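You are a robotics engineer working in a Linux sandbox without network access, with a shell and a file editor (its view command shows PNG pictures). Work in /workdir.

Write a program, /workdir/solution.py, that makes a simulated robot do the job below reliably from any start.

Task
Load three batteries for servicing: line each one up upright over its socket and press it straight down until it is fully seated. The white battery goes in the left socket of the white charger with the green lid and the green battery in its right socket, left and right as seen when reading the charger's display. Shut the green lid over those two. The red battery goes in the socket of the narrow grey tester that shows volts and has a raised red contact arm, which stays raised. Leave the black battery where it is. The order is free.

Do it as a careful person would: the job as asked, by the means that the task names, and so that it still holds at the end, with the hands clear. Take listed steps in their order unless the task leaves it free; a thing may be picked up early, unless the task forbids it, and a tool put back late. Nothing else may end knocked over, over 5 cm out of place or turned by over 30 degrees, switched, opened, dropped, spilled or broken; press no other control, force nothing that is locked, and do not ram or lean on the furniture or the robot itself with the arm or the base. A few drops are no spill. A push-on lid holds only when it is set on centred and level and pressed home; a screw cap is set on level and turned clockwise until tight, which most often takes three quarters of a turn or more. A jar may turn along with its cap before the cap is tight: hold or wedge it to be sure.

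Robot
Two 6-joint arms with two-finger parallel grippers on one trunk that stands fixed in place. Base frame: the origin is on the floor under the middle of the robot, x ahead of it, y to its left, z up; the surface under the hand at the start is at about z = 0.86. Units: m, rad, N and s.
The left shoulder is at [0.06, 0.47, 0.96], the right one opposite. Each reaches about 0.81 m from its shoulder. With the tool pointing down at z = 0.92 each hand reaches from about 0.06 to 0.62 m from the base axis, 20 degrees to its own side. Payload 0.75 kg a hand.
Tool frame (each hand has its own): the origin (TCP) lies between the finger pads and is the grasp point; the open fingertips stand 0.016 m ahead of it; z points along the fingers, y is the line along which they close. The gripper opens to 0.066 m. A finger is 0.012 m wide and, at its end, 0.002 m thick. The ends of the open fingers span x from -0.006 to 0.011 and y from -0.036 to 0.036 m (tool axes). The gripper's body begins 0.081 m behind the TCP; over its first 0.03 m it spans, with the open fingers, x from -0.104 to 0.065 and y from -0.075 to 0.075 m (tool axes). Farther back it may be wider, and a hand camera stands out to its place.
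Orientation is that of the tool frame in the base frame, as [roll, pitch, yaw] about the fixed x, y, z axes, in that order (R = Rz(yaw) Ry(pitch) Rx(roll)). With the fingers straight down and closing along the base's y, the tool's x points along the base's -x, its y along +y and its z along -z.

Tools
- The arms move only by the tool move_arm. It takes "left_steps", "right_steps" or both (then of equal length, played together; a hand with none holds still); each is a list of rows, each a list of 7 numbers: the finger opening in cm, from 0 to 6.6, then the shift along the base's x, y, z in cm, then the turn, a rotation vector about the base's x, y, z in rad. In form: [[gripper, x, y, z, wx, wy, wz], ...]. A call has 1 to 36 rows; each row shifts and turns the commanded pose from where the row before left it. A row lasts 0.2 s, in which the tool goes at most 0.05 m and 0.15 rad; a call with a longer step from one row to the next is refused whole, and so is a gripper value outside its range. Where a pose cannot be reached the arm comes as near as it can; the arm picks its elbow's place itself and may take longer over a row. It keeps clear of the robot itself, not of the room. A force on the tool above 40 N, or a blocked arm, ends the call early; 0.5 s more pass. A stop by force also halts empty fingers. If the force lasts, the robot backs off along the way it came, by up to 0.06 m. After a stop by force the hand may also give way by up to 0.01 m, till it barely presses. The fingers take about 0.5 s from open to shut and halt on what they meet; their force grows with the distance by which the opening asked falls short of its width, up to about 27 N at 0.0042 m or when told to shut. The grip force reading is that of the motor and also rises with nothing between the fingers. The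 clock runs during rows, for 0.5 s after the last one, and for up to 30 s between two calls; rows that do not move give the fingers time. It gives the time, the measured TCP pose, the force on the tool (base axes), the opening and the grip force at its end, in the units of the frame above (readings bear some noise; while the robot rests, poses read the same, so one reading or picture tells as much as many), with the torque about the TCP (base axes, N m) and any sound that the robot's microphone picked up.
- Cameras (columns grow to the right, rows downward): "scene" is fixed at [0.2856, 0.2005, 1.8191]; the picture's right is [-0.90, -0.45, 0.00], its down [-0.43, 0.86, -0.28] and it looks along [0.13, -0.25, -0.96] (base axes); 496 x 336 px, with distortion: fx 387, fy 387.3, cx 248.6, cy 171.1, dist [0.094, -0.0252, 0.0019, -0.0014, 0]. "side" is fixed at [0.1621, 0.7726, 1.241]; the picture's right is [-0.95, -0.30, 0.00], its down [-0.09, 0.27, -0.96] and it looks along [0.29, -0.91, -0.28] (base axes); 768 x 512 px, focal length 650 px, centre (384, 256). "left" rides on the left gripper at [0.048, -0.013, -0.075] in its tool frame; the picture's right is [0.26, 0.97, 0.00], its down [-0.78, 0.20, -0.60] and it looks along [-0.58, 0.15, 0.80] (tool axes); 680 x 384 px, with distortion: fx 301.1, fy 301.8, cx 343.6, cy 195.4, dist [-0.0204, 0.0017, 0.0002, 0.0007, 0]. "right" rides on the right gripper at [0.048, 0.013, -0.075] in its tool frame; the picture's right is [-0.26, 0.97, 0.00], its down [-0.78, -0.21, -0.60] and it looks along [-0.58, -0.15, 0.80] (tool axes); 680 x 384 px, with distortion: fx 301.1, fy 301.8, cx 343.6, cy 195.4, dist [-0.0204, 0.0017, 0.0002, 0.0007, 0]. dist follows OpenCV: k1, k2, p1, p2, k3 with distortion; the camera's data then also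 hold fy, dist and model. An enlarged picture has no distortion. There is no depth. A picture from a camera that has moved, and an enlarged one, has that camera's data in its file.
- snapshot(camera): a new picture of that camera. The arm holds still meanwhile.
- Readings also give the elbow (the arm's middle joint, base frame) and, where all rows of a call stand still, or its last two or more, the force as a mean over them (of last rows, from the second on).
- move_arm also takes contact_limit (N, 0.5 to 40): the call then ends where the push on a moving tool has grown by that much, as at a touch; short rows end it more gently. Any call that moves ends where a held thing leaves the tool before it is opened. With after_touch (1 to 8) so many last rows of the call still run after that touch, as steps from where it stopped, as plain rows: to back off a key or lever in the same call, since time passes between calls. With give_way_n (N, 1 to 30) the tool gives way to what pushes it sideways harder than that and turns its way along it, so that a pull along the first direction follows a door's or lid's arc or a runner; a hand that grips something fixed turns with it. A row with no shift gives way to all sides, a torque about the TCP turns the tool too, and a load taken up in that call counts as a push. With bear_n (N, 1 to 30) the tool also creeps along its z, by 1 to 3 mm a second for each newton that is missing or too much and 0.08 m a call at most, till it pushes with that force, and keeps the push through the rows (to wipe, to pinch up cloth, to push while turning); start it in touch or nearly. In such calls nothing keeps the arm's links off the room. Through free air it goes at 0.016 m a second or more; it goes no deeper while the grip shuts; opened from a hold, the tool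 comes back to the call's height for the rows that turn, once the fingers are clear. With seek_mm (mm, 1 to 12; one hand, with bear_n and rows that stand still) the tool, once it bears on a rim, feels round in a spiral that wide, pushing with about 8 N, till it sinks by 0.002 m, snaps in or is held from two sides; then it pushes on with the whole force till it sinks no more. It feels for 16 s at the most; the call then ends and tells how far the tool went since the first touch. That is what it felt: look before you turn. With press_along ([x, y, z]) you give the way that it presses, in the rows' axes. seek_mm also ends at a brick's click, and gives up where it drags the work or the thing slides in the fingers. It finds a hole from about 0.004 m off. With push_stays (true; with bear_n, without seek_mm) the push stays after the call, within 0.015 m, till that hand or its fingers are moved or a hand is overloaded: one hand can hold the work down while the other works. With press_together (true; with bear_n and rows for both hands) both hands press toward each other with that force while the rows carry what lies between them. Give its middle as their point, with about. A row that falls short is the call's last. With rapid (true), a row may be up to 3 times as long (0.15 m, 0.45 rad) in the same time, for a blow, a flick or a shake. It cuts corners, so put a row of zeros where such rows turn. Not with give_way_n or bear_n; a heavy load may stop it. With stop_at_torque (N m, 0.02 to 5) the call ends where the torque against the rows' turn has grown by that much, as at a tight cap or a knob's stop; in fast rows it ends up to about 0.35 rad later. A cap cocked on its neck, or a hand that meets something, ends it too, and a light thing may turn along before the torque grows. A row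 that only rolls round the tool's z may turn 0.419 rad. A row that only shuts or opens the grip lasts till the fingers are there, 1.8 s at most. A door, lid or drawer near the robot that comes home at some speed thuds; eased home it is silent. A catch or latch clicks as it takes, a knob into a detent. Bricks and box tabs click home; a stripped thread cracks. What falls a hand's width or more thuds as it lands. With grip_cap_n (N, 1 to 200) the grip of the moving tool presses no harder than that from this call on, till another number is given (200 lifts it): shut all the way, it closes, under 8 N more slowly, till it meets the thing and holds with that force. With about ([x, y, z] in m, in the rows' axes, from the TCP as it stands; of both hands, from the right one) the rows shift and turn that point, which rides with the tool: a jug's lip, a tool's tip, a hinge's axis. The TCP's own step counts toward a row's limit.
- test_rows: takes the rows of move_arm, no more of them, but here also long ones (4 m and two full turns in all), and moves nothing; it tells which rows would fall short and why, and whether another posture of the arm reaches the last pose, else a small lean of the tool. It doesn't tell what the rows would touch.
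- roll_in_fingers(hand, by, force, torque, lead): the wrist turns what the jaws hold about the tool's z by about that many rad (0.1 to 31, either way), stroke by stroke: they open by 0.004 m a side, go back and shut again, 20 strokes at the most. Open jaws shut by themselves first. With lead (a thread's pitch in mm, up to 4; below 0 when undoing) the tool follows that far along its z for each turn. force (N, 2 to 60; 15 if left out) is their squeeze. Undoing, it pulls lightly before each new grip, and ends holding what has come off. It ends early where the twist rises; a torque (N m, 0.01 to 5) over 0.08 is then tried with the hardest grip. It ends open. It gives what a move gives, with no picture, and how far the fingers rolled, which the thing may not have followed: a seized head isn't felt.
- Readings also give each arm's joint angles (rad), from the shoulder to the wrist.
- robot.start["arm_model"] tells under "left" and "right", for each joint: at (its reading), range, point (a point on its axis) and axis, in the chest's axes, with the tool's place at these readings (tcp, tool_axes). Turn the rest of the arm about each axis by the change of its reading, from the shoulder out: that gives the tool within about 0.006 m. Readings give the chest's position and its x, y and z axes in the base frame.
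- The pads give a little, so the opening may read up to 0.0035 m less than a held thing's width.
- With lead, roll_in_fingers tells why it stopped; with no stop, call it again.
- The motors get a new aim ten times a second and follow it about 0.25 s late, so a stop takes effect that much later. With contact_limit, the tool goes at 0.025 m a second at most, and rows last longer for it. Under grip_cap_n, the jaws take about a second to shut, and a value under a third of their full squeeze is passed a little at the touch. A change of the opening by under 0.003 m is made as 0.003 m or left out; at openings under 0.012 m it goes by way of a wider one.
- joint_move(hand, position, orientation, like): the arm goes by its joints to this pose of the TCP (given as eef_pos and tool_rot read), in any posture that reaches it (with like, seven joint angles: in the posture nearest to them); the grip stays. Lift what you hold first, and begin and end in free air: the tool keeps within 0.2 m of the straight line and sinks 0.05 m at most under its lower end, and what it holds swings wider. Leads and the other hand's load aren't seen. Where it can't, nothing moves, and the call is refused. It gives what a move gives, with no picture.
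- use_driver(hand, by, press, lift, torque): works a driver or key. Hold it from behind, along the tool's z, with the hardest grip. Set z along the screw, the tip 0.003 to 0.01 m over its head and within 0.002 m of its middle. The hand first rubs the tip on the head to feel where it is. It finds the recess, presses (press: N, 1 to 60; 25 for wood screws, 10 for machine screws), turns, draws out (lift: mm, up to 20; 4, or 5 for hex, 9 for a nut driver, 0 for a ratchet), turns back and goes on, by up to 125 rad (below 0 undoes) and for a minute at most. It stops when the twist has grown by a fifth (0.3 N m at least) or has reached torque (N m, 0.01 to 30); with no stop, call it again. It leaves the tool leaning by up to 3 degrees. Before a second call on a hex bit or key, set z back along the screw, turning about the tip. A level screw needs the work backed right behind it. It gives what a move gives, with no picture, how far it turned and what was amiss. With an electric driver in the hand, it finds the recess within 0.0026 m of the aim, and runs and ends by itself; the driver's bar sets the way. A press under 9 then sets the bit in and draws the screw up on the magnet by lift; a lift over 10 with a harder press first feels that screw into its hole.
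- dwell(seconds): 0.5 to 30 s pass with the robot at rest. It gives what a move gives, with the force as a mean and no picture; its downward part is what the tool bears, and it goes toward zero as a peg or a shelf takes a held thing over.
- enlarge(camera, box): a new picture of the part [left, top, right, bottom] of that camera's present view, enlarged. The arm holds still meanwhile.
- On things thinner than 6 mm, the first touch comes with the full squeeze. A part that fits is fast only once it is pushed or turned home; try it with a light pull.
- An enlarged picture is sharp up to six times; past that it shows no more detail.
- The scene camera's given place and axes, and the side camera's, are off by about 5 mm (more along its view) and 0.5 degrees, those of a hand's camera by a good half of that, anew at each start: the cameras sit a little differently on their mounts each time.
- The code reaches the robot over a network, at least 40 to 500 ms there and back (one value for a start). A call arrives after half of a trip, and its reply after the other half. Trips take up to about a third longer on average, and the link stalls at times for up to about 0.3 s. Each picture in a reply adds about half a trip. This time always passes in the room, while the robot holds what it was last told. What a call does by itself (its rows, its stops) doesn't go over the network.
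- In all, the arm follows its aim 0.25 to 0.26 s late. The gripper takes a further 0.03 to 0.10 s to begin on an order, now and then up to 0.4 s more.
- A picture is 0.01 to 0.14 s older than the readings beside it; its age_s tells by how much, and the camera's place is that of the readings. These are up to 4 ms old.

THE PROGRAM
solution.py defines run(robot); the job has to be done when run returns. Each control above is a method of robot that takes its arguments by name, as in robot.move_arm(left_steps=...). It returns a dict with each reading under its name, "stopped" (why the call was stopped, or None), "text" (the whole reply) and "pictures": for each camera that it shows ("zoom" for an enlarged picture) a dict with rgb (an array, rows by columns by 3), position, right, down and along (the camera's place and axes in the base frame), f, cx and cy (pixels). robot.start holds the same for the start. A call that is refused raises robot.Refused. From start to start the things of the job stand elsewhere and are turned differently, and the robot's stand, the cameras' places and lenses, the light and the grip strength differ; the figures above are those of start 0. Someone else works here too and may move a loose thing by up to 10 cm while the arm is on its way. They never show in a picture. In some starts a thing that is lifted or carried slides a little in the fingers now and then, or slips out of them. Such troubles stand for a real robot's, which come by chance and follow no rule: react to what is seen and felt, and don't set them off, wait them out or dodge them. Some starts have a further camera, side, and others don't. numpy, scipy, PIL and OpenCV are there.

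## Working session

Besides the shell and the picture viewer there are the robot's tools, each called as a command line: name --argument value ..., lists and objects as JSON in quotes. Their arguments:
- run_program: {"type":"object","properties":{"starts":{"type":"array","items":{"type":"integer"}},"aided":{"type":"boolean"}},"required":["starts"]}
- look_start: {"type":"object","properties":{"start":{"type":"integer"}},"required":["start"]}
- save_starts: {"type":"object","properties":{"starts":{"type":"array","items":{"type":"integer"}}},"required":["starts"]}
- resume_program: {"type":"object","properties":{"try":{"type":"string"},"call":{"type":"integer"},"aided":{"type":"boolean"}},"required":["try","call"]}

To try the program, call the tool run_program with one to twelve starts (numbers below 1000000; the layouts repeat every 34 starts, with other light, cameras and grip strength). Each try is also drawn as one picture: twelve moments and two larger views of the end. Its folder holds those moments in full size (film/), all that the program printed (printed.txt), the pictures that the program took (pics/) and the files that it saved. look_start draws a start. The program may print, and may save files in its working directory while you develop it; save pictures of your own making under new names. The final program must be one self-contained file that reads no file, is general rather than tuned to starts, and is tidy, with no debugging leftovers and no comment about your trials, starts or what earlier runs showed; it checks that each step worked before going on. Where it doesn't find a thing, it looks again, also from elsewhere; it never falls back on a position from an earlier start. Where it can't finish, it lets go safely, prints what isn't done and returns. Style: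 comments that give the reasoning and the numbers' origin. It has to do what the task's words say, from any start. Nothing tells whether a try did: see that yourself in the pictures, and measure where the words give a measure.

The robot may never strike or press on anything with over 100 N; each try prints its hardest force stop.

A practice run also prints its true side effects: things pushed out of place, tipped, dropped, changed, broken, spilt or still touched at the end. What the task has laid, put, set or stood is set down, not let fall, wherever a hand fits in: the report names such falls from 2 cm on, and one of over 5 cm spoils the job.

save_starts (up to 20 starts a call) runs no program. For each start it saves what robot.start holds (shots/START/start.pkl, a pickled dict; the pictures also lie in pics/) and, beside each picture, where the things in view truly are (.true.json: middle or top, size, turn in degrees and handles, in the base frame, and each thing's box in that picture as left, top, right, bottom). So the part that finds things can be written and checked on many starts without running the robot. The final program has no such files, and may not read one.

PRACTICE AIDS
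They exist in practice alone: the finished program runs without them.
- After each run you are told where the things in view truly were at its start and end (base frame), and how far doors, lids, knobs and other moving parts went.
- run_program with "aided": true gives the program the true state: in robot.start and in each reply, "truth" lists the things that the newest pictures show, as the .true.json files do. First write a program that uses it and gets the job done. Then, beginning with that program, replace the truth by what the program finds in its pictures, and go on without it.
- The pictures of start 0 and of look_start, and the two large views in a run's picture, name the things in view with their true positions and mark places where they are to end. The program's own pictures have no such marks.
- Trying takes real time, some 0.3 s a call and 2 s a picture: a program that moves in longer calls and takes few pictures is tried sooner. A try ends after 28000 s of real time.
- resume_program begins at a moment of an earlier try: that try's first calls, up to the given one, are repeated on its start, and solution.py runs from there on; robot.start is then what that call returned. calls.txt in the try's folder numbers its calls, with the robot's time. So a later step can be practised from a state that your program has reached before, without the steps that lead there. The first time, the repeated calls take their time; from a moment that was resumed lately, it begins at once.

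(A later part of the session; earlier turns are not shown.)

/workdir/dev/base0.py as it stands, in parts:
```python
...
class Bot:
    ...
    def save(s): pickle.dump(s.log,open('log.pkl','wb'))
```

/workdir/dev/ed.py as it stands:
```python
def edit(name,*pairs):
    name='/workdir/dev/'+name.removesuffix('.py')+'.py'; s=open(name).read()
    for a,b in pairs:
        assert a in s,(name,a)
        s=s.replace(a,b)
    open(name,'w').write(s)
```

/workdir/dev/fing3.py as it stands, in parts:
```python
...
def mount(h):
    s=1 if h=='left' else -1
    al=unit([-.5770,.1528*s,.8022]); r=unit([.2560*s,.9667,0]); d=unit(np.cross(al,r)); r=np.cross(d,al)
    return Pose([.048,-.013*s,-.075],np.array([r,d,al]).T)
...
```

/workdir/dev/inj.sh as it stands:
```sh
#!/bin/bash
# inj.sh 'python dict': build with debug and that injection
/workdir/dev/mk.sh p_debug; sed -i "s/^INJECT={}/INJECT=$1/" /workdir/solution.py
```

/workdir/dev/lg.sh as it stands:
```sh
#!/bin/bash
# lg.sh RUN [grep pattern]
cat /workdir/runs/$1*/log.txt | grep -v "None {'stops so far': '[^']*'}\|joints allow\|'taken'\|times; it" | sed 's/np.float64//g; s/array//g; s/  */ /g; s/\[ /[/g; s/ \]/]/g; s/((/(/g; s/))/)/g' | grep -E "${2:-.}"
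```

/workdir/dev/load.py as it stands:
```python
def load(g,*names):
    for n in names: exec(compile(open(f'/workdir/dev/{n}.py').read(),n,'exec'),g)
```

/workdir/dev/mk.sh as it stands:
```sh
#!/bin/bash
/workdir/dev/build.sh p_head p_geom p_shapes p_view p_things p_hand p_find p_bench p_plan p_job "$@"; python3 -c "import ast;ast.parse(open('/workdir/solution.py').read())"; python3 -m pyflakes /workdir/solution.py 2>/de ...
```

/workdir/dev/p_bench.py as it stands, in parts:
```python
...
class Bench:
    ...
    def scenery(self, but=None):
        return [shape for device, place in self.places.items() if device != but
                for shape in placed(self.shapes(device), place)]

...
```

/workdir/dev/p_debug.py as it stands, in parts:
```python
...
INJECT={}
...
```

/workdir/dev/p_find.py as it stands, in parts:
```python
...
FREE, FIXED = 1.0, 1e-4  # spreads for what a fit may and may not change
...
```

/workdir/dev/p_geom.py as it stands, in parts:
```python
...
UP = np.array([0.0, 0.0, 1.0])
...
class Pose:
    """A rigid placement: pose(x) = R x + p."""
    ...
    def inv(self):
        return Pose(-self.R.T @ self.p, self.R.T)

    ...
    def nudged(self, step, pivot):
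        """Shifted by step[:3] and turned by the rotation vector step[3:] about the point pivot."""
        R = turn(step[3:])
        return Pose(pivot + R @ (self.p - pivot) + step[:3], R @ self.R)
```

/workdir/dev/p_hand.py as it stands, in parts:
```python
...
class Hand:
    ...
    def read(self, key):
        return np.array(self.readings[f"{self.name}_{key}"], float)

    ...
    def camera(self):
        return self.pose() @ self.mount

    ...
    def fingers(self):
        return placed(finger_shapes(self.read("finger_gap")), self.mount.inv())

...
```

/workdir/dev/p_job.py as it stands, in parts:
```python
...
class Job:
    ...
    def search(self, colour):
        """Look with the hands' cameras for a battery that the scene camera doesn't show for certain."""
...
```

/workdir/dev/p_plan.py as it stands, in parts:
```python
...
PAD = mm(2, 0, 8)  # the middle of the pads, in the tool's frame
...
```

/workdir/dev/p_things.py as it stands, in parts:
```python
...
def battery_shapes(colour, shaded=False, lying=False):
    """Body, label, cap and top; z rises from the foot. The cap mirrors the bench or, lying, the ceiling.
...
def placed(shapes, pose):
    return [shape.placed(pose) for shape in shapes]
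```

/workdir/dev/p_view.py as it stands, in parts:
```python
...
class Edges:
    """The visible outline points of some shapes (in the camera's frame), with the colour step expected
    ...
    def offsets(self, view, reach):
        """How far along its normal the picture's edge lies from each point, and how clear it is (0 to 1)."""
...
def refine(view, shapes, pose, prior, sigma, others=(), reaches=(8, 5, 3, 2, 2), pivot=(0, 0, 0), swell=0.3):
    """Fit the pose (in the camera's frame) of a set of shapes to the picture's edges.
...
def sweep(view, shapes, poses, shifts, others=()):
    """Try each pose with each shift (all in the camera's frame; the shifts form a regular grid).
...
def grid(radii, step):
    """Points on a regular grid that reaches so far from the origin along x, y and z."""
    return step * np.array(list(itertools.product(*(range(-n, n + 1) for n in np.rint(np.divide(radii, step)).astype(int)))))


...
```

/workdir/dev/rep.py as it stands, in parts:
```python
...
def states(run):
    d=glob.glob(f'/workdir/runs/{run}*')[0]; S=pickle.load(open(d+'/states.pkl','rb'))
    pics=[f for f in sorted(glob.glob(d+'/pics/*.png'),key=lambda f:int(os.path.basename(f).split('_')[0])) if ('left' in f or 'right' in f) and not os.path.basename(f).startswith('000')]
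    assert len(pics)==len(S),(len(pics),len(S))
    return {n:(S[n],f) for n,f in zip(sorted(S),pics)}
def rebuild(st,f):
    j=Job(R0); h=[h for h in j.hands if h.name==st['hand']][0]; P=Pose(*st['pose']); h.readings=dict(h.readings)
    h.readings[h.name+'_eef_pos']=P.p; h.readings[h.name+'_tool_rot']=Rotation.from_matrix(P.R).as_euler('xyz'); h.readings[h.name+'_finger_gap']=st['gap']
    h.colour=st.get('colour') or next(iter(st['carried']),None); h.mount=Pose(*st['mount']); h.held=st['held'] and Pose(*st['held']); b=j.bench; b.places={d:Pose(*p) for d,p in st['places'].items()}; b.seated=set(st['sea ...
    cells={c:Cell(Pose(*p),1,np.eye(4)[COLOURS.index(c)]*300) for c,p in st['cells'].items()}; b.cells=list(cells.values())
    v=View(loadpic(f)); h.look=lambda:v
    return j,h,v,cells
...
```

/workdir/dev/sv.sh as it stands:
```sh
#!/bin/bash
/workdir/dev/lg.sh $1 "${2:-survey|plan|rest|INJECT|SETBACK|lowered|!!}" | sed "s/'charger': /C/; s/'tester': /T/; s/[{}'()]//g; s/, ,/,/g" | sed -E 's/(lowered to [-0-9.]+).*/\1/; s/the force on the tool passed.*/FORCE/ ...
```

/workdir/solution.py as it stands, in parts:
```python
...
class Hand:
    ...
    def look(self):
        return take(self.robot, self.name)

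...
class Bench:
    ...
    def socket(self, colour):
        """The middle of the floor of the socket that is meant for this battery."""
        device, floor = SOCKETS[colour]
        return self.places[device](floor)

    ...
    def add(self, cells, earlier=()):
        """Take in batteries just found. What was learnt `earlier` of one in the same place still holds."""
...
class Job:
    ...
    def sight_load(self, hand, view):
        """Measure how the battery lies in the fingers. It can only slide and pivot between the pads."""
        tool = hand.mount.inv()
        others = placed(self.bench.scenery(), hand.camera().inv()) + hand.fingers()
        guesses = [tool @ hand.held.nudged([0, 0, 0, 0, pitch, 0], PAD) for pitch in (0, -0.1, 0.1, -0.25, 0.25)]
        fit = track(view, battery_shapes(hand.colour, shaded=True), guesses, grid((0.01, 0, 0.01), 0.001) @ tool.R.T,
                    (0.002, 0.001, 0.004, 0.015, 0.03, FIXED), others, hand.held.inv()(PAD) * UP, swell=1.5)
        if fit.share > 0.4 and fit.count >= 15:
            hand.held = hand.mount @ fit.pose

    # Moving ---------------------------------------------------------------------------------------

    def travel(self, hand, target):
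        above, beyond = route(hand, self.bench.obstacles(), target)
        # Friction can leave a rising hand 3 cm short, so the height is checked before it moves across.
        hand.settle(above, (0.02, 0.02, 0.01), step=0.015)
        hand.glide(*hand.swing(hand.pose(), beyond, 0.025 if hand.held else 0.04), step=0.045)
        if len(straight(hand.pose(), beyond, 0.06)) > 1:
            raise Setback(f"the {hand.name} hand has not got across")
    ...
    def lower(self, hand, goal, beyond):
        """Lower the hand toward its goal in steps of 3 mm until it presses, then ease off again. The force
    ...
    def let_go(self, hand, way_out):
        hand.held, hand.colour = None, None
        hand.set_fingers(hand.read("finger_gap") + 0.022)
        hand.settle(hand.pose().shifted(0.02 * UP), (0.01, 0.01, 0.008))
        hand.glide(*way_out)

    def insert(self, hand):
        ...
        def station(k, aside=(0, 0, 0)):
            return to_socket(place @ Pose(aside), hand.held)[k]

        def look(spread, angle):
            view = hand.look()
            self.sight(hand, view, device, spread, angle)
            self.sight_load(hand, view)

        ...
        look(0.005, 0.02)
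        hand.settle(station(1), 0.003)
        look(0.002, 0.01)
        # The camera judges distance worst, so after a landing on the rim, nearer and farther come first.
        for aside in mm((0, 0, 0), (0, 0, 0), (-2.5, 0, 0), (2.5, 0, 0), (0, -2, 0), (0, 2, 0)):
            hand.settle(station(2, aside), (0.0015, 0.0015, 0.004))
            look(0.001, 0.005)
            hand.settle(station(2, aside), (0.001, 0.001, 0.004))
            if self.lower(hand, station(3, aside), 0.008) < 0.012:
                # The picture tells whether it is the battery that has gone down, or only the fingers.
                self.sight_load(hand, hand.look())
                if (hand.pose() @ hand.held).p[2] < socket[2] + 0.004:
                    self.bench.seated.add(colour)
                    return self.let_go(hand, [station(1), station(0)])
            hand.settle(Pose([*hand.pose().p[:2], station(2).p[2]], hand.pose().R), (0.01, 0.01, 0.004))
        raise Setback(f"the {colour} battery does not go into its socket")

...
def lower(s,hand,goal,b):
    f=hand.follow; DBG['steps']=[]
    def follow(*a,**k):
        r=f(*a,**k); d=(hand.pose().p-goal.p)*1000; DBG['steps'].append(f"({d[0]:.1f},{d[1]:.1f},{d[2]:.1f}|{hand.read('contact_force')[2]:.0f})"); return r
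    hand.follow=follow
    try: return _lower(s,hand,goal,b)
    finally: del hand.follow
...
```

```bash
cd /workdir && dev/sv.sh 020_start3/ 2>/dev/null | head -5; dev/lg.sh 020_start3 "survey|plan|rest|INJECT|SETBACK|lowered|!!|load|LID" | grep -v "^$" | head -0; python3 - <<'E'
import re
L=open('/workdir/runs/020_start3/log.txt').read().splitlines()
for l in L:
    l=re.sub(r'np.float64|array','',l); l=re.sub(r' +',' ',l)
    if 'survey' in l: l=l[:10]+l[l.find('lid'):]
    if re.search('survey|plan|rest|INJECT|SETBACK|lowered|!!|load white|settle',l): print(l[:260])
E
```

```text
[9] surveylid 100 [] {'white': (([456.3, 22.3]), 0.45, ''), 'green': (([ 480.4, -176.2]), 0.7, ''), 'red': (([451.6, 222.9]), 0.75, ''), 'black': (([338.1, -76.9]), 0.64, '')} 4
[9] plan white right lean 45 heading 11 open 0.036 at 38 
[30] load white 0.72/118 d=[-0.6 -0.3 -0.8] r=[ 0.8 0.3 -0.8] est mid-sock [-110.4 53.2 58.9] lean [-0. 0.9] err [-1.4 0.2 -0.1] tilt 1
[31] INJECT drop white [480.9 -7.4 918.6]
[47] plan green right lean 35 heading -35 open 0.036 at 37 
[63] INJECT drop green [ 495. -124.2 937.9]
[64] !! move_arm None {'heard': 'thud'}
[79] plan red left lean 15 heading -22 open 0.036 at 36 
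[98] INJECT drop red [433.4 185.7 932.8]
[107] plan white right lean 55 heading 179 open 0.036 at 43 LYING
[124] load white 0.67/114 d=[ 1. -0.1 0.9] r=[ 0.3 0.5 -0.4] est mid-sock [-132.9 19.1 32.3] lean [-57.3 1.1] err [ 1.1 -0.9 -0.7] tilt 90
[129] load white 0.68/112 d=[ 0.3 0.2 -0.1] r=[-0.1 0.1 0.1] est mid-sock [-59.6 -12.4 67.1] lean [ 0.1 -0.2] err [-0.6 -0.4 0.1] tilt 0
[132] load white 0.65/112 d=[ 0.1 0.1 -0.1] r=[-0. 0.1 0.1] est mid-sock [-23.6 -6.5 59.8] lean [ 0.2 -0.5] err [-0.6 -0.5 0.8] tilt 0
[136] load white 0.62/112 d=[-0. -0. 0.] r=[-0. 0.3 0. ] est mid-sock [ 1.6 -1.4 51.2] lean [0.2 0.1] err [-0.4 -0.4 0.2] tilt 1
[161] lowered to 0.2 (0.1,1.8,27.7|1) (-1.0,1.5,23.0|1) (-0.5,2.0,22.4|2) (-0.1,-0.7,22.3|-1) (0.4,-1.2,21.7|3) (-0.7,-1.1,20.1|-3) (0.7,-0.9,22.4|3) (0.4,-0.3,19.2|-0) (0.4,-0.2,19.1|3) (0.7,0.3,17.6|6) (-0.3,0.2,14.2|2) (0.6,-0.0,12.5|6) (-0.0,-0.3,9.8|6) (0
[162] load white 0.72/88 d=[-4.3 0.3 -3.4] r=[-0.2 0.1 0.3] est mid-sock [-1.6 -0. 30.6] lean [0.7 0.4] err [-0.6 -1. 5.6] tilt 0
[166] load white 0.69/112 d=[3.6 0.2 4.6] r=[-0.1 -1.1 0.2] est mid-sock [ 1. 2. 47.1] lean [-0.1 0.1] err [ 0. -0. 0.1] tilt 1
[194] lowered to 0.4 (-0.8,0.1,33.7|2) (-0.7,-0.3,33.3|-1) (-0.5,-0.2,32.8|1) (0.0,-0.0,30.0|-1) (0.2,-0.1,27.0|3) (0.8,0.4,27.8|6) (0.7,0.0,25.0|6) (-0.0,-0.3,21.6|4) (-0.3,-0.1,19.3|6) (1.0,0.2,15.4|6) (0.3,-0.2,13.0|6) (0.2,-0.5,10.8|4) (-1.1,1.9,7.0|6) (0.
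[195] load white 0.72/81 d=[-4. 0.2 -4.3] r=[-0.1 0.7 0.2] est mid-sock [-1.2 -0.6 31. ] lean [0.8 0.6] err [-1.2 -0.6 6. ] tilt 1
[204] load white 0.66/113 d=[ 3.9 -0.1 4.3] r=[ 0. -0.8 -0. ] est mid-sock [ 0.4 -0. 50.1] lean [-1.2 -0.2] err [ 0.4 -1. 0.1] tilt 2
[233] lowered to 0.1 (0.2,0.6,34.2|-1) (0.6,-0.1,33.5|-4) (0.7,-0.0,33.7|-2) (0.4,-1.1,33.8|-2) (0.7,-1.3,34.2|1) (0.1,-1.0,33.5|-0) (-0.1,-0.7,33.4|1) (0.3,0.1,33.8|4) (-0.4,0.0,31.8|4) (-1.0,0.5,30.7|-1) (-0.6,-0.6,27.0|0) (0.3,0.3,25.3|3) (0.8,0.1,24.6|7) (
[234] load white 0.77/82 d=[-4.6 0.1 -3.9] r=[ 0.1 0.7 -0.1] est mid-sock [-3.1 -1.2 31.2] lean [1.2 0.1] err [-1.1 -1.2 6.2] tilt 1
[243] settle False 6 d=[ 0.6 -0.6 4.8] r=[ 0.2 -0.4 0.2]
[244] load white 0.67/110 d=[ 4. -0. 4.5] r=[-0.1 -1.1 0.2] est mid-sock [ 6.4 0.3 54.3] lean [-1.8 -0.9] err [-0.6 -1.7 0.3] tilt 3
[259] lowered to 21.8 (1.3,-0.4,28.1|1) (0.7,-0.3,26.1|3) (0.8,0.1,25.4|6) (0.2,0.0,22.4|5) (0.7,0.7,22.3|8) (0.6,1.1,22.2|6) (0.5,0.8,22.2|7) (0.5,0.7,22.1|12) (-0.1,0.0,21.9|9) (-0.8,0.0,21.9|8) (-1.0,0.0,21.9|10) (-0.5,0.4,21.7|14) (-0.1,0.8,21.8|17) (-0.8,
[266] load white 0.68/110 d=[-0.2 -0.1 0. ] r=[ 0. -0.5 -0. ] est mid-sock [ 0.5 -0.5 55.7] lean [-0.8 -0.3] err [-0.5 -2.5 -0.3] tilt 2
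[294] lowered to -0.6 (-0.0,0.1,33.7|-2) (1.6,-0.8,35.7|2) (0.4,-0.3,34.2|-2) (0.2,-0.2,34.0|-2) (1.1,-0.6,35.1|2) (0.7,-0.5,34.6|2) (-0.3,0.5,34.2|4) (-1.5,0.5,32.2|2) (-1.1,0.2,31.6|4) (-0.2,0.5,28.9|3) (0.0,0.6,27.5|6) (-0.3,0.1,24.9|6) (0.3,-0.2,20.5|6) (0
[295] load white 0.62/90 d=[-8.9 0.2 -6.5] r=[-0.1 -0.1 0.2] est mid-sock [-1.3 -3.3 35.4] lean [0.9 0.3] err [-0.3 -1.3 10.4] tilt 1
[306] load white 0.71/107 d=[ 8.3 -0. 7. ] r=[ 0.1 -0.9 -0.1] est mid-sock [ 1.9 2.7 47.4] lean [-1.6 -0.3] err [-1.1 -2.3 0.4] tilt 2
[312] settle False 6 d=[1. 0.3 0.4] r=[ 0.1 0. -0.2]
[335] lowered to 21.7 (0.1,-2.1,27.5|-0) (-1.0,-1.6,26.8|-5) (-0.9,-0.7,27.5|-3) (-0.6,0.4,29.6|-6) (0.5,-0.0,34.1|-4) (0.4,0.1,36.1|-3) (0.2,0.5,35.7|4) (-0.5,0.6,33.4|-0) (-0.1,0.3,33.1|5) (1.0,-0.7,30.9|7) (0.2,-0.4,26.5|5) (-0.1,-0.0,24.9|6) (-0.1,0.5,22.2
[341] settle False 6 d=[ 0.1 0.4 -6.2] r=[-0.3 0.3 0.1]
[348] rest white [320. 150. 860.] axis [ 0. 0. 100.] hd 47
[351] load white 0.71/53 0.24/44 0.66/48 0.66/48 0.57/33 0.71/53 0.29/45 0.14/43 0.24/57 0.20/68 0.18/68 0.19/66 0.22/57 0.12/55 0.45/57 0.20/64 0.23/55 0.47/62 0.45/47 0.15/53 0.24/56 0.15/70 0.16/62 0.29/43 0.75/109 d=[-0.3 0. 0.3] r=[-0.1 -0.9 0.1] est mid-
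[366] lowered to -0.9 (-0.7,0.9,19.6|1) (-0.1,-0.1,17.0|4) (1.1,0.5,17.2|6) (1.4,-0.7,12.9|5) (0.5,0.4,9.9|5) (-0.3,-0.2,5.1|2) (0.7,0.1,5.1|6) (0.4,0.7,2.9|6) (0.7,-0.7,-0.3|3) (1.0,0.0,-0.4|6) (0.7,0.9,-0.6|7) (0.8,1.3,-0.9|7) (0.9,1.2,-0.9|9) (-0.5,-0.9,-0.
[378] plan green right lean -95 heading 43 open 0.036 at 43 LYING
[394] rest green [ 345. -190. 867.] axis [-100. 0. 0.] hd 0
[412] lowered to -3.0 (3.4,2.3,19.9|5) (2.2,0.9,17.4|6) (-0.4,-0.9,13.8|5) (-1.8,-0.7,10.5|5) (-0.1,0.5,8.2|5) (1.0,1.9,5.7|7) (0.1,-0.0,3.7|7) (-0.6,-0.7,0.6|8) (0.3,0.1,-2.7|8) (0.6,0.4,-3.0|15) (0.7,0.6,-3.0|15) (0.4,0.3,-2.8|5)
[423] plan red left lean 15 heading -77 open 0.036 at 36 
[470] lowered to 1.1 (1.2,-0.0,30.7|-2) (1.0,-0.2,29.0|4) (0.4,0.1,26.1|6) (-0.5,0.3,21.0|5) (-0.1,-0.1,20.1|6) (0.0,0.5,17.6|5) (0.0,-0.3,15.7|6) (-0.6,-0.3,12.2|6) (-1.0,0.2,9.0|5) (0.3,-0.8,4.8|4) (0.2,-0.3,1.3|11) (0.6,-0.5,1.1|13) (0.4,-0.0,1.3|2) (0.4,0.
[482] plan green right lean 55 heading 179 open 0.036 at 43 LYING
[521] lowered to 0.2 (1.3,0.9,28.7|2) (1.4,1.3,28.2|5) (0.3,0.9,25.2|4) (0.4,-1.0,23.1|5) (-0.1,0.2,20.6|5) (-0.7,0.1,19.0|4) (-1.0,0.8,16.4|6) (0.2,-1.1,12.8|6) (-0.6,-0.5,7.7|3) (0.3,1.7,5.8|6) (0.5,1.3,3.1|4) (-0.1,-0.5,0.4|6) (0.7,-1.2,0.3|7) (0.7,-1.3,0.2
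[534] plan white right lean 45 heading 47 open 0.036 at 38 
[546] load white 0.73/117 d=[-0.4 0.5 0. ] r=[-0. -0.1 0. ] est mid-sock [-237.4 180.4 53.3] lean [-0.1 -0.1] err [ 2.6 -1.6 0.3] tilt 1
[553] load white 0.70/116 d=[0. 0. 0.1] r=[-0.1 -0.1 0.1] est mid-sock [-64.2 -1.1 62.5] lean [ 0.1 -0.3] err [-1.2 -0.1 0.5] tilt 1
[555] load white 0.70/117 d=[ 0.3 -0.1 -0.2] r=[ 0.2 0.5 -0.2] est mid-sock [-26.3 -2. 56.7] lean [0.8 0.6] err [-0.3 -0. 0.7] tilt 1
[557] load white 0.71/116 d=[-0.1 -0.1 0.1] r=[ 0. 0. -0.] est mid-sock [-0.3 -0.6 53.1] lean [0.1 0.2] err [-0.3 0.4 0.1] tilt 0
[571] lowered to 0.2 (1.0,-0.2,25.3|-1) (2.2,1.5,24.7|6) (2.0,1.3,22.1|10) (-0.8,-0.8,17.8|2) (-1.2,-1.0,16.3|2) (-0.8,-0.3,11.8|4) (0.0,0.3,8.6|5) (-0.9,-0.0,3.5|5) (-0.5,0.2,3.2|4) (1.0,-0.1,4.0|6) (-0.4,0.1,0.2|-2) (-0.4,0.0,0.2|5) (0.6,1.5,0.2|11) (0.5,1.3
[572] load white 0.73/71 d=[-0.4 -0.4 0.6] r=[ 0.2 -0.1 -0.2] est mid-sock [ 1.5 1.3 25.1] lean [-0.7 0.1] err [-0.5 0.3 0.1] tilt 1
[622] !! move_arm None {'heard': 'thud'}
```

```bash
cd /workdir && cat dev/rep.py; ls runs/020_start3/pics | sed -n 1,60p | tr '\n' ' '
```

```text
import sys,time; sys.path.insert(0,'/workdir/dev')
from load import load; load(globals(),'p_head','p_geom','p_shapes','p_view','p_things','p_hand','p_find','p_bench','p_plan','p_job','tools')
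class R0: start=pickle.load(open('/workdir/shots/0/start.pkl','rb'))
def states(run):
    d=glob.glob(f'/workdir/runs/{run}*')[0]; S=pickle.load(open(d+'/states.pkl','rb'))
    pics=[f for f in sorted(glob.glob(d+'/pics/*.png'),key=lambda f:int(os.path.basename(f).split('_')[0])) if ('left' in f or 'right' in f) and not os.path.basename(f).startswith('000')]
    assert len(pics)==len(S),(len(pics),len(S))
    return {n:(S[n],f) for n,f in zip(sorted(S),pics)}
def rebuild(st,f):
    j=Job(R0); h=[h for h in j.hands if h.name==st['hand']][0]; P=Pose(*st['pose']); h.readings=dict(h.readings)
    h.readings[h.name+'_eef_pos']=P.p; h.readings[h.name+'_tool_rot']=Rotation.from_matrix(P.R).as_euler('xyz'); h.readings[h.name+'_finger_gap']=st['gap']
    h.colour=st.get('colour') or next(iter(st['carried']),None); h.mount=Pose(*st['mount']); h.held=st['held'] and Pose(*st['held']); b=j.bench; b.places={d:Pose(*p) for d,p in st['places'].items()}; b.seated=set(st['seated']); b.carried=set(st['carried']); b.lid=st.get('lid',LID_OPEN)
    cells={c:Cell(Pose(*p),1,np.eye(4)[COLOURS.index(c)]*300) for c,p in st['cells'].items()}; b.cells=list(cells.values())
    v=View(loadpic(f)); h.look=lambda:v
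    return j,h,v,cells
LAST=[]
_t=track
def track(view,shapes,guesses,shifts,sigma,others=(),*a,**k):
    f=_t(view,shapes,guesses,shifts,sigma,others,*a,**k); LAST.append((f,placed(shapes,f.pose),others)); return f
def crop(v,im,shapes,up,half=(110,90)):
    c=np.mean([v.pixels(s.middle()) for s in shapes],0); c=np.clip(c,half,v.size-half).astype(int)
    return im[(c[1]-half[1])*up:(c[1]+half[1])*up,(c[0]-half[0])*up:(c[0]+half[0])*up]
000_left.json 000_left.png 000_right.json 000_right.png 000_scene.json 000_scene.png 000_side.json 000_side.png 004_scene.json 004_scene.png 005_zoom.json 005_zoom.png 007_zoom.json 007_zoom.png 008_zoom.json 008_zoom.png 009_zoom.json 009_zoom.png 011_zoom.json 011_zoom.png 012_zoom.json 012_zoom.png 016_right.json 016_right.png 020_right.json 020_right.png 024_right.json 024_right.png 028_right.json 028_right.png 038_right.json 038_right.png 045_scene.json 045_scene.png 046_zoom.json 046_zoom.png 047_zoom.json 047_zoom.png 048_zoom.json 048_zoom.png 049_zoom.json 049_zoom.png 050_zoom.json 050_zoom.png 052_zoom.json 052_zoom.png 053_zoom.json 053_zoom.png 054_zoom.json 054_zoom.png 055_zoom.json 055_zoom.png 057_zoom.json 057_zoom.png 058_zoom.json 058_zoom.png 059_zoom.json 059_zoom.png 064_right.json 064_right.png 
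```

```bash
cd /workdir && cat dev/tools.py | head -60; cat > dev/t_seat.py <<'E'
from rep import *
# post-lower pictures: the state after a 'lowered to' line with height<12
import re
def cases(run):
    d=glob.glob(f'/workdir/runs/{run}*')[0]; S=states(run); out=[]
    for l in open(d+'/log.txt'):
        m=re.match(r'\[(\d+)\] lowered to ([-0-9.]+)',l)
        if m and float(m[2])<12 and int(m[1])+1 in S and S[int(m[1])+1][0]['held']: out.append((run,int(m[1])+1,*S[int(m[1])+1]))
    return out
if __name__=='__main__':
    ims=[]
    for run,n,st,f in cases('020_start3')[:3]+cases('019_start796870'):
        j,h,v,c=rebuild(st,f); ims.append(cv2.resize(v.rgb[60:330,200:500].astype(np.uint8),None,fx=1.6,fy=1.6,interpolation=cv2.INTER_CUBIC))
    from PIL import Image
    Image.fromarray(np.vstack([np.hstack(ims[:3]),np.hstack(ims[3:6])])).save('/tmp/m.png')
E
cd dev && sed -i 's#/workdir/runs/{run}\*#/workdir/runs/{run}#' t_seat.py && sed -i "s#d=glob.glob(f'/workdir/runs/{run}\*')\[0\]#d=sorted(glob.glob(f'/workdir/runs/{run}*'))[0]#" rep.py && python3 t_seat.py
```

```text
import pickle,json,glob,os
from PIL import Image
np.set_printoptions(precision=4,suppress=True,linewidth=200)
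def loadpic(path):
    d=json.load(open(path.replace('.png','.json'))); d['rgb']=np.array(Image.open(path).convert('RGB')); return d
def draw(view,shapes,others=(),up=1,reach=2,img=None,gain=1):
    im=img if img is not None else cv2.resize(np.clip(255*(view.rgb/255)**(1/gain),0,255).astype(np.uint8),None,fx=up,fy=up,interpolation=cv2.INTER_CUBIC)
    e=Edges(view,shapes,others)
    if len(e)==0: return im
    gap,clear=e.offsets(view,reach)
    for p,g,c in zip(e.pixels,gap,clear):
        col=(0,255,255) if (c>.5 and abs(g)<1) else (255,0,255)
        cv2.circle(im,tuple(int(v) for v in np.rint(((p+.5)*up-.5)*16)),14,col,-1,cv2.LINE_AA,4)
    return im
def mont(ims,cols,out='/tmp/m.png',scale=1):
    ims=[Image.open(f) if isinstance(f,str) else Image.fromarray(np.asarray(f).astype(np.uint8)) for f in ims]
    if scale!=1: ims=[i.resize((int(i.width*scale),int(i.height*scale)),Image.LANCZOS) for i in ims]
    w=max(i.width for i in ims);h=max(i.height for i in ims)
    M=Image.new('RGB',(w*cols,h*((len(ims)+cols-1)//cols)))
    for i,im in enumerate(ims): M.paste(im,((i%cols)*w,(i//cols)*h))
    M.save(out)
def truth(s):
    out=[];seen=set()
    for f in sorted(glob.glob(f'/workdir/shots/{s}/pics/*.true.json')):
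        for t in json.load(open(f))['things']:
            key=(t['name'],tuple(t.get('centre',t.get('top'))))
            if key not in seen: seen.add(key); out.append(t)
    g=lambda n:[np.array(t['centre']) for t in out if t['name']==n]
    w=[np.array(t['top']) for t in out if t['name']=='battery charger first well'][0]
    c=w-[.02,.03,.022]; r=g('rechargeable battery'); a=g('alkaline battery')
    r=sorted(r,key=lambda p:-p[1]); a=sorted(a,key=lambda p:-p[1]); f=lambda p:np.r_[p[:2],.86]
    return dict(charger=c,tester=c+[-.1,.17,0],white=f(r[0]),green=f(r[1]),red=f(a[0]),black=c+[-.21,-.02,0])
```

View /tmp/m.png

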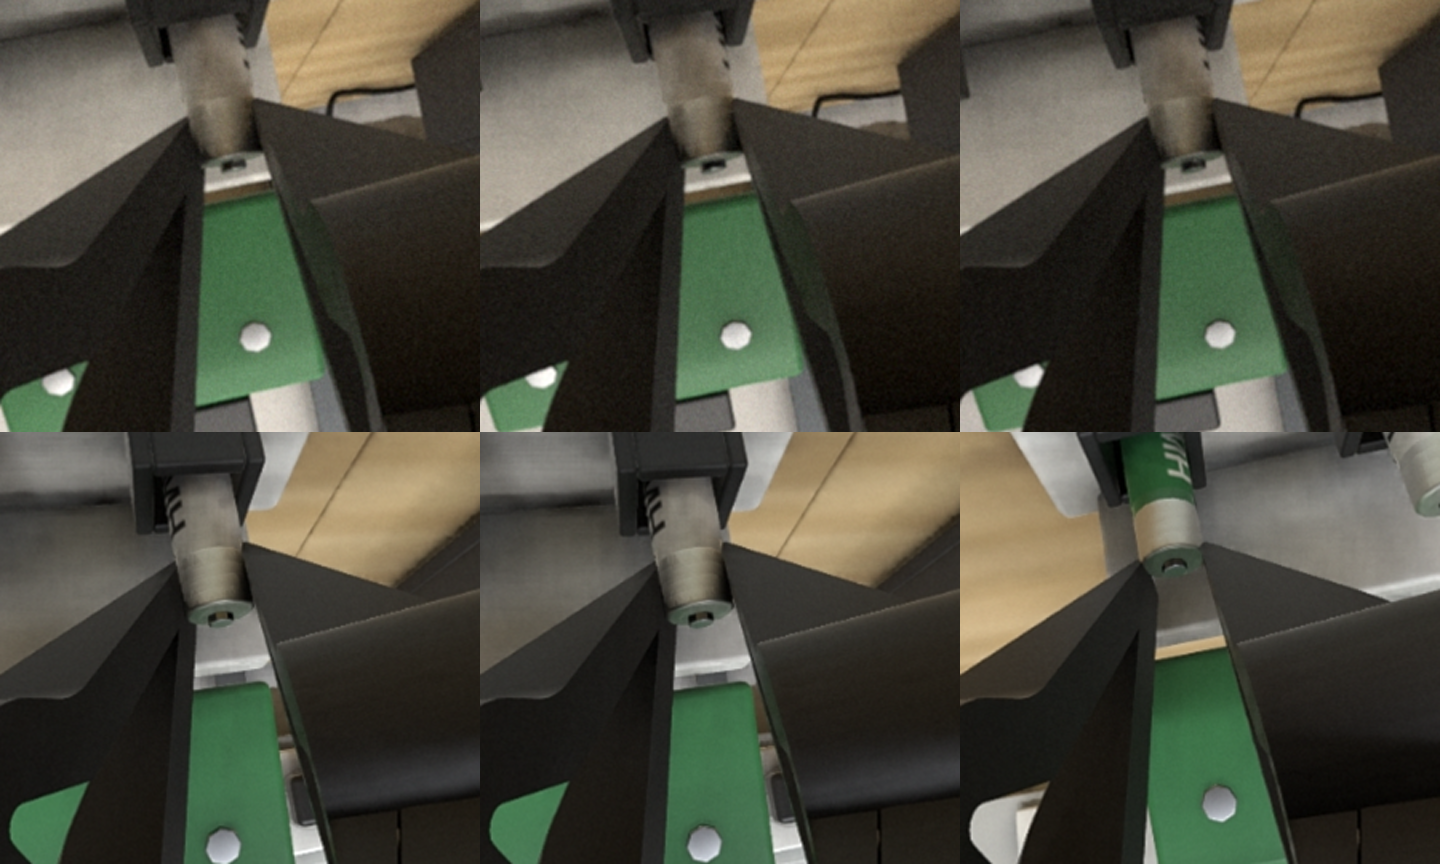

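```bash
cd /workdir/dev && cat > t_seat2.py <<'E'
from t_seat import *
runs=[os.path.basename(d) for d in sorted(glob.glob('/workdir/runs/019_*')+glob.glob('/workdir/runs/020_*'))]
def fits(j,h,v,off):
    tool=h.mount.inv(); held=h.held@Pose([0,0,off])
    others=placed(j.bench.scenery(),h.camera().inv())+h.fingers()
    shapes=battery_shapes(h.colour,shaded=True); sig=(0.002,0.001,0.004,0.015,0.03,FIXED); piv=held.inv()(PAD)*UP
    guesses=[tool@held.nudged([0,0,0,0,p,0],PAD) for p in (0,-.1,.1,-.25,.25)]
    out=[]
    for pose in [guesses[0],*sweep(v,shapes,guesses,grid((0.01,0,0.01),0.001)@tool.R.T,others)[:3]]:
        f=refine(v,shapes,pose,guesses[0],sig,others,pivot=piv,swell=1.5)
        e=Edges(v,placed(shapes,f.pose),others,spacing=2); g,c=e.offsets(v,2); top=np.abs(f.pose.inv()(e.points)[:,2]-.0475)<.0006
        out.append((f.share,f.count,(h.held.inv()@h.mount@f.pose).p[2]*1000,np.mean((c*(abs(g)<1.5))[top]) if top.any() else 0))
    return out
for r in runs:
    for run,n,st,f in cases(r):
        j,h,v,c=rebuild(st,f)
        o=fits(j,h,v,0); b=max(o,key=lambda x:x[0]*np.sqrt(x[1]))
        s=fits(j,h,v,-.015); sb=max(s,key=lambda x:x[0]*np.sqrt(x[1]))
        fm=lambda x:f'{x[0]:.2f}/{x[1]:3d} z{x[2]:5.1f} t{x[3]:.2f}'
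        print(run[4:].replace('start',''),n,h.colour[0],'|',fm(o[0]),'|',fm(b) if abs(b[2])>2 else '', '|| slid15',fm(s[0]),'|',fm(sb))
E
python3 t_seat2.py
```

```text
23675 47 w | 0.76/ 72 z  0.2 t0.71 |  || slid15 0.45/ 43 z-15.1 t0.21 | 0.58/ 63 z -6.4 t0.31
23675 96 g | 0.78/ 68 z  0.0 t0.81 |  || slid15 0.50/ 52 z-13.1 t0.34 | 0.77/ 67 z -1.2 t0.80
23675 143 r | 0.87/ 62 z -0.0 t0.92 |  || slid15 0.61/ 47 z-13.3 t0.20 | 0.60/ 50 z-10.9 t0.54
282762 55 w | 0.79/ 67 z -0.1 t0.86 |  || slid15 0.58/ 35 z-17.2 t0.32 | 0.78/ 66 z -0.3 t0.83
282762 116 g | 0.70/ 64 z  1.5 t0.74 |  || slid15 0.53/ 37 z-14.8 t0.44 | 0.62/ 56 z -4.7 t0.45
282762 179 r | 0.80/ 58 z  1.0 t0.89 |  || slid15 0.60/ 35 z-14.5 t0.27 | 0.75/ 53 z -1.6 t0.69
462991 46 w | 0.76/ 68 z -0.0 t0.72 |  || slid15 0.54/ 35 z-17.4 t0.26 | 0.74/ 67 z -0.4 t0.78
462991 95 g | 0.69/ 65 z -0.0 t0.82 |  || slid15 0.50/ 48 z-13.3 t0.47 | 0.73/ 63 z -1.2 t0.83
462991 146 r | 0.84/ 70 z -0.1 t0.92 |  || slid15 0.41/ 51 z-15.0 t0.22 | 0.84/ 68 z -0.5 t0.88
508757 58 w | 0.78/ 72 z  0.0 t0.76 |  || slid15 0.50/ 42 z-15.7 t0.10 | 0.47/ 57 z-10.2 t0.36
508757 116 g | 0.72/ 66 z -0.3 t0.76 |  || slid15 0.56/ 44 z-13.8 t0.50 | 0.71/ 60 z -2.5 t0.74
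508757 165 r | 0.86/ 69 z  0.0 t0.98 |  || slid15 0.59/ 47 z-13.6 t0.44 | 0.91/ 66 z -0.6 t0.98
54454 54 w | 0.81/ 69 z  0.0 t0.88 |  || slid15 0.57/ 37 z-16.2 t0.08 | 0.59/ 48 z-14.4 t0.26
54454 111 g | 0.74/ 65 z  0.2 t0.68 |  || slid15 0.54/ 39 z-16.2 t0.42 | 0.70/ 65 z -0.4 t0.64
54454 158 r | 0.87/ 66 z -0.6 t0.88 |  || slid15 0.65/ 48 z-13.4 t0.40 | 0.67/ 48 z-13.3 t0.38
621910 52 w | 0.87/ 64 z -0.1 t0.94 |  || slid15 0.52/ 47 z-14.4 t0.17 | 0.62/ 48 z-13.1 t0.26
621910 124 g | 0.81/ 68 z -0.1 t0.79 |  || slid15 0.50/ 48 z-15.3 t0.21 | 0.83/ 66 z -0.3 t0.80
621910 177 r | 0.87/ 55 z  0.5 t0.94 |  || slid15 0.70/ 34 z-13.7 t0.38 | 0.70/ 34 z-13.7 t0.38
661844 77 w | 0.75/ 65 z -0.0 t0.91 |  || slid15 0.54/ 31 z-16.8 t0.36 | 0.57/ 64 z -1.8 t0.33
661844 142 g | 0.82/ 72 z -0.1 t0.87 |  || slid15 0.66/ 39 z-16.0 t0.38 | 0.60/ 53 z-10.6 t0.59
661844 188 r | 0.78/ 60 z -0.3 t0.92 |  || slid15 0.62/ 43 z-13.9 t0.41 | 0.78/ 57 z -2.3 t0.92
793970 55 w | 0.77/ 67 z  0.2 t0.71 |  || slid15 0.61/ 39 z-15.9 t0.07 | 0.78/ 67 z -0.3 t0.70
793970 105 g | 0.76/ 64 z -0.1 t0.79 |  || slid15 0.61/ 48 z-13.1 t0.38 | 0.77/ 61 z -1.3 t0.79
793970 167 r | 0.85/ 66 z  0.0 t0.95 |  || slid15 0.52/ 46 z-14.0 t0.44 | 0.86/ 65 z -0.8 t0.95
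796870 52 w | 0.75/ 67 z  0.2 t0.77 | 0.73/ 72 z 11.1 t0.70 || slid15 0.57/ 35 z-17.6 t0.33 | 0.58/ 52 z-11.0 t0.25
796870 81 w | 0.81/ 67 z -0.0 t0.80 |  || slid15 0.59/ 35 z-17.5 t0.38 | 0.80/ 66 z -0.3 t0.83
796870 128 g | 0.71/ 60 z  0.1 t0.57 |  || slid15 0.49/ 42 z-13.6 t0.30 | 0.58/ 31 z-16.0 t0.22
796870 175 r | 0.88/ 64 z -0.4 t0.94 |  || slid15 0.67/ 48 z-13.6 t0.40 | 0.67/ 48 z-13.6 t0.40
965857 48 w | 0.79/ 75 z  0.1 t0.85 |  || slid15 0.48/ 39 z-15.9 t0.12 | 0.56/ 70 z -2.7 t0.29
965857 96 g | 0.70/ 71 z  0.2 t0.72 |  || slid15 0.54/ 39 z-16.1 t0.34 | 0.71/ 71 z -0.3 t0.70
965857 146 r | 0.88/ 65 z  0.2 t0.88 |  || slid15 0.63/ 45 z-13.4 t0.43 | 0.63/ 45 z-13.4 t0.43
3 162 w | 0.59/ 71 z  0.1 t0.62 | 0.72/ 88 z  5.5 t0.77 || slid15 0.43/ 51 z-13.3 t0.18 | 0.65/ 70 z -0.2 t0.64
3 195 w | 0.68/ 70 z  0.1 t0.69 | 0.72/ 81 z  5.7 t0.78 || slid15 0.48/ 50 z-13.3 t0.27 | 0.71/ 68 z -0.1 t0.73
3 234 w | 0.69/ 67 z  0.0 t0.65 | 0.77/ 82 z  6.0 t0.75 || slid15 0.50/ 48 z-14.8 t0.25 | 0.73/ 67 z -0.1 t0.68
3 295 w | 0.66/ 65 z -0.1 t0.68 | 0.62/ 90 z 11.0 t0.65 || slid15 0.57/ 48 z-13.9 t0.32 | 0.67/ 65 z -0.2 t0.69
3 471 r | 0.90/ 68 z -0.4 t0.93 |  || slid15 0.66/ 47 z-13.4 t0.33 | 0.89/ 63 z -2.5 t0.93
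3 522 g | 0.73/ 73 z  0.0 t0.60 |  || slid15 0.60/ 49 z-14.7 t0.18 | 0.60/ 49 z-14.7 t0.18
3 572 w | 0.73/ 71 z -0.1 t0.83 |  || slid15 0.44/ 51 z-14.8 t0.25 | 0.74/ 71 z -0.3 t0.84
39 130 w | 0.68/ 73 z -0.0 t0.70 | 0.75/ 93 z  5.9 t0.85 || slid15 0.52/ 51 z-14.5 t0.17 | 0.68/ 73 z -0.1 t0.71
39 159 w | 0.78/ 73 z  0.1 t0.74 |  || slid15 0.56/ 50 z-14.8 t0.31 | 0.78/ 73 z -0.0 t0.74
39 287 g | 0.77/ 61 z -0.0 t0.61 |  || slid15 0.66/ 38 z-14.6 t0.17 | 0.64/ 50 z-10.7 t0.57
39 388 r | 0.85/ 73 z  0.2 t0.83 |  || slid15 0.60/ 52 z-14.5 t0.16 | 0.65/ 52 z-13.3 t0.52
425 132 w | 0.71/ 71 z -0.0 t0.73 |  || slid15 0.51/ 39 z-16.6 t0.16 | 0.71/ 70 z -0.5 t0.70
425 177 g | 0.70/ 68 z -0.2 t0.83 |  || slid15 0.60/ 47 z-13.7 t0.49 | 0.73/ 64 z -1.7 t0.83
425 278 r | 0.83/ 57 z  0.0 t0.93 |  || slid15 0.53/ 42 z-13.8 t0.39 | 0.60/ 47 z-12.3 t0.58
8 127 w | 0.73/ 69 z  0.1 t0.63 | 0.72/ 85 z  6.8 t0.76 || slid15 0.56/ 38 z-15.0 t0.07 | 0.73/ 69 z  0.0 t0.63
8 159 w | 0.75/ 71 z  0.1 t0.68 | 0.76/ 88 z 10.9 t0.77 || slid15 0.57/ 37 z-15.1 t0.11 | 0.72/ 69 z  0.0 t0.68
8 191 w | 0.72/ 71 z -0.1 t0.69 |  || slid15 0.50/ 37 z-15.1 t0.14 | 0.73/ 71 z -0.2 t0.72
8 315 g | 0.82/ 62 z  0.2 t0.87 |  || slid15 0.48/ 35 z-14.8 t0.17 | 0.56/ 48 z-10.7 t0.52
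8 447 r | 0.92/ 64 z  0.5 t0.93 |  || slid15 0.57/ 46 z-13.8 t0.33 | 0.57/ 46 z-13.8 t0.33
```

```bash
cd /workdir/dev && cat > t_seat3.py <<'E'
from t_seat import *
runs=[os.path.basename(d) for d in sorted(glob.glob('/workdir/runs/019_*')+glob.glob('/workdir/runs/020_*'))]
def kept(h,v,held):
    *body,top=battery_shapes(h.colour,shaded=True); pose=h.mount.inv()@held
    f=refine(v,[top],pose,pose,[0.001]*3+[FIXED]*3,h.fingers()+placed(body,pose),reaches=(5,3,2))
    return f.share,f.count
R=[]
for r in runs:
    for run,n,st,f in cases(r):
        j,h,v,c=rebuild(st,f)
        R.append([kept(h,v,h.held)]+[kept(h,v,h.held@Pose([0,0,-d])) for d in (.010,.015,.022)]+[kept(h,v,h.held.nudged([0,0,0,0,p,0],PAD)) for p in (-.6,.6)])
R=np.array(R)
for k,name in enumerate('same 10 15 22 -.6 .6'.split()): print(name,np.sort(R[:,k,0]).round(2)[[0,1,2,3,5,10,25,-10,-5,-3,-2,-1]],R[:,k,1].min(),np.median(R[:,k,1]))
E
python3 t_seat3.py
```

```text
same [0.6  0.6  0.62 0.66 0.68 0.7  0.79 0.92 0.94 0.95 0.95 0.98] 23.0 27.0
10 [0.   0.   0.   0.   0.   0.   0.   0.42 0.56 0.59 0.85 0.95] 0.0 7.0
15 [0.   0.   0.   0.12 0.22 0.27 0.33 0.45 0.51 0.54 0.57 0.64] 2.0 25.0
22 [0.   0.   0.   0.   0.   0.   0.29 0.43 0.53 0.54 0.56 0.72] 6.0 23.5
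-.6 [0.   0.   0.   0.   0.26 0.36 0.5  0.56 0.67 0.67 0.68 0.81] 1.0 27.0
.6 [0.   0.   0.   0.   0.   0.   0.   0.34 0.38 0.43 0.44 0.45] 0.0 0.0
```

```bash
cd /workdir/dev && cat ed.py && python3 - <<'E'
from ed import edit
edit('p_job',
('''            if self.lower(hand, station(3, aside), 0.008) < 0.012:
                # The picture tells whether it is the battery that has gone down, or only the fingers.
                self.sight_load(hand, hand.look())
                if (hand.pose() @ hand.held).p[2] < socket[2] + 0.004:
                    self.bench.seated.add(colour)
                    return self.let_go(hand, [station(1), station(0)])
''','''            if self.lower(hand, station(3, aside), 0.008) < 0.012 and self.foot_height(hand) < socket[2] + 0.004:
                self.bench.seated.add(colour)
                return self.let_go(hand, [station(1), station(0)])
'''),
('''    # Moving ---''','''    def foot_height(self, hand):
        """How far down the battery has got after a push, in which the fingers may have slid along it.
        Edges behind it can pass for its top, so it is sought elsewhere only if that isn't where it was."""
        view, pose = hand.look(), hand.mount.inv() @ hand.held
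        *body, top = battery_shapes(hand.colour, shaded=True)
        others = hand.fingers() + placed(body, pose)
        if refine(view, [top], pose, pose, [0.001] * 3 + [FIXED] * 3, others, (5, 3, 2)).share < 0.55:
            self.sight_load(hand, view)
        return (hand.pose() @ hand.held).p[2]

    # Moving ---'''))
E
cd .. && dev/inj.sh "dict(move={1:('white',(-0.05,0.04),0),3:('charger',(0.02,-0.06),0.15),5:('green',(0.012,0.012),0),7:('tester',(-0.03,0.05),-0.2)})" && grep "^INJECT=" solution.py
```

```text
def edit(name,*pairs):
    name='/workdir/dev/'+name.removesuffix('.py')+'.py'; s=open(name).read()
    for a,b in pairs:
        assert a in s,(name,a)
        s=s.replace(a,b)
    open(name,'w').write(s)
INJECT=dict(move={1:('white',(-0.05,0.04),0),3:('charger',(0.02,-0.06),0.15),5:('green',(0.012,0.012),0),7:('tester',(-0.03,0.05),-0.2)})
```

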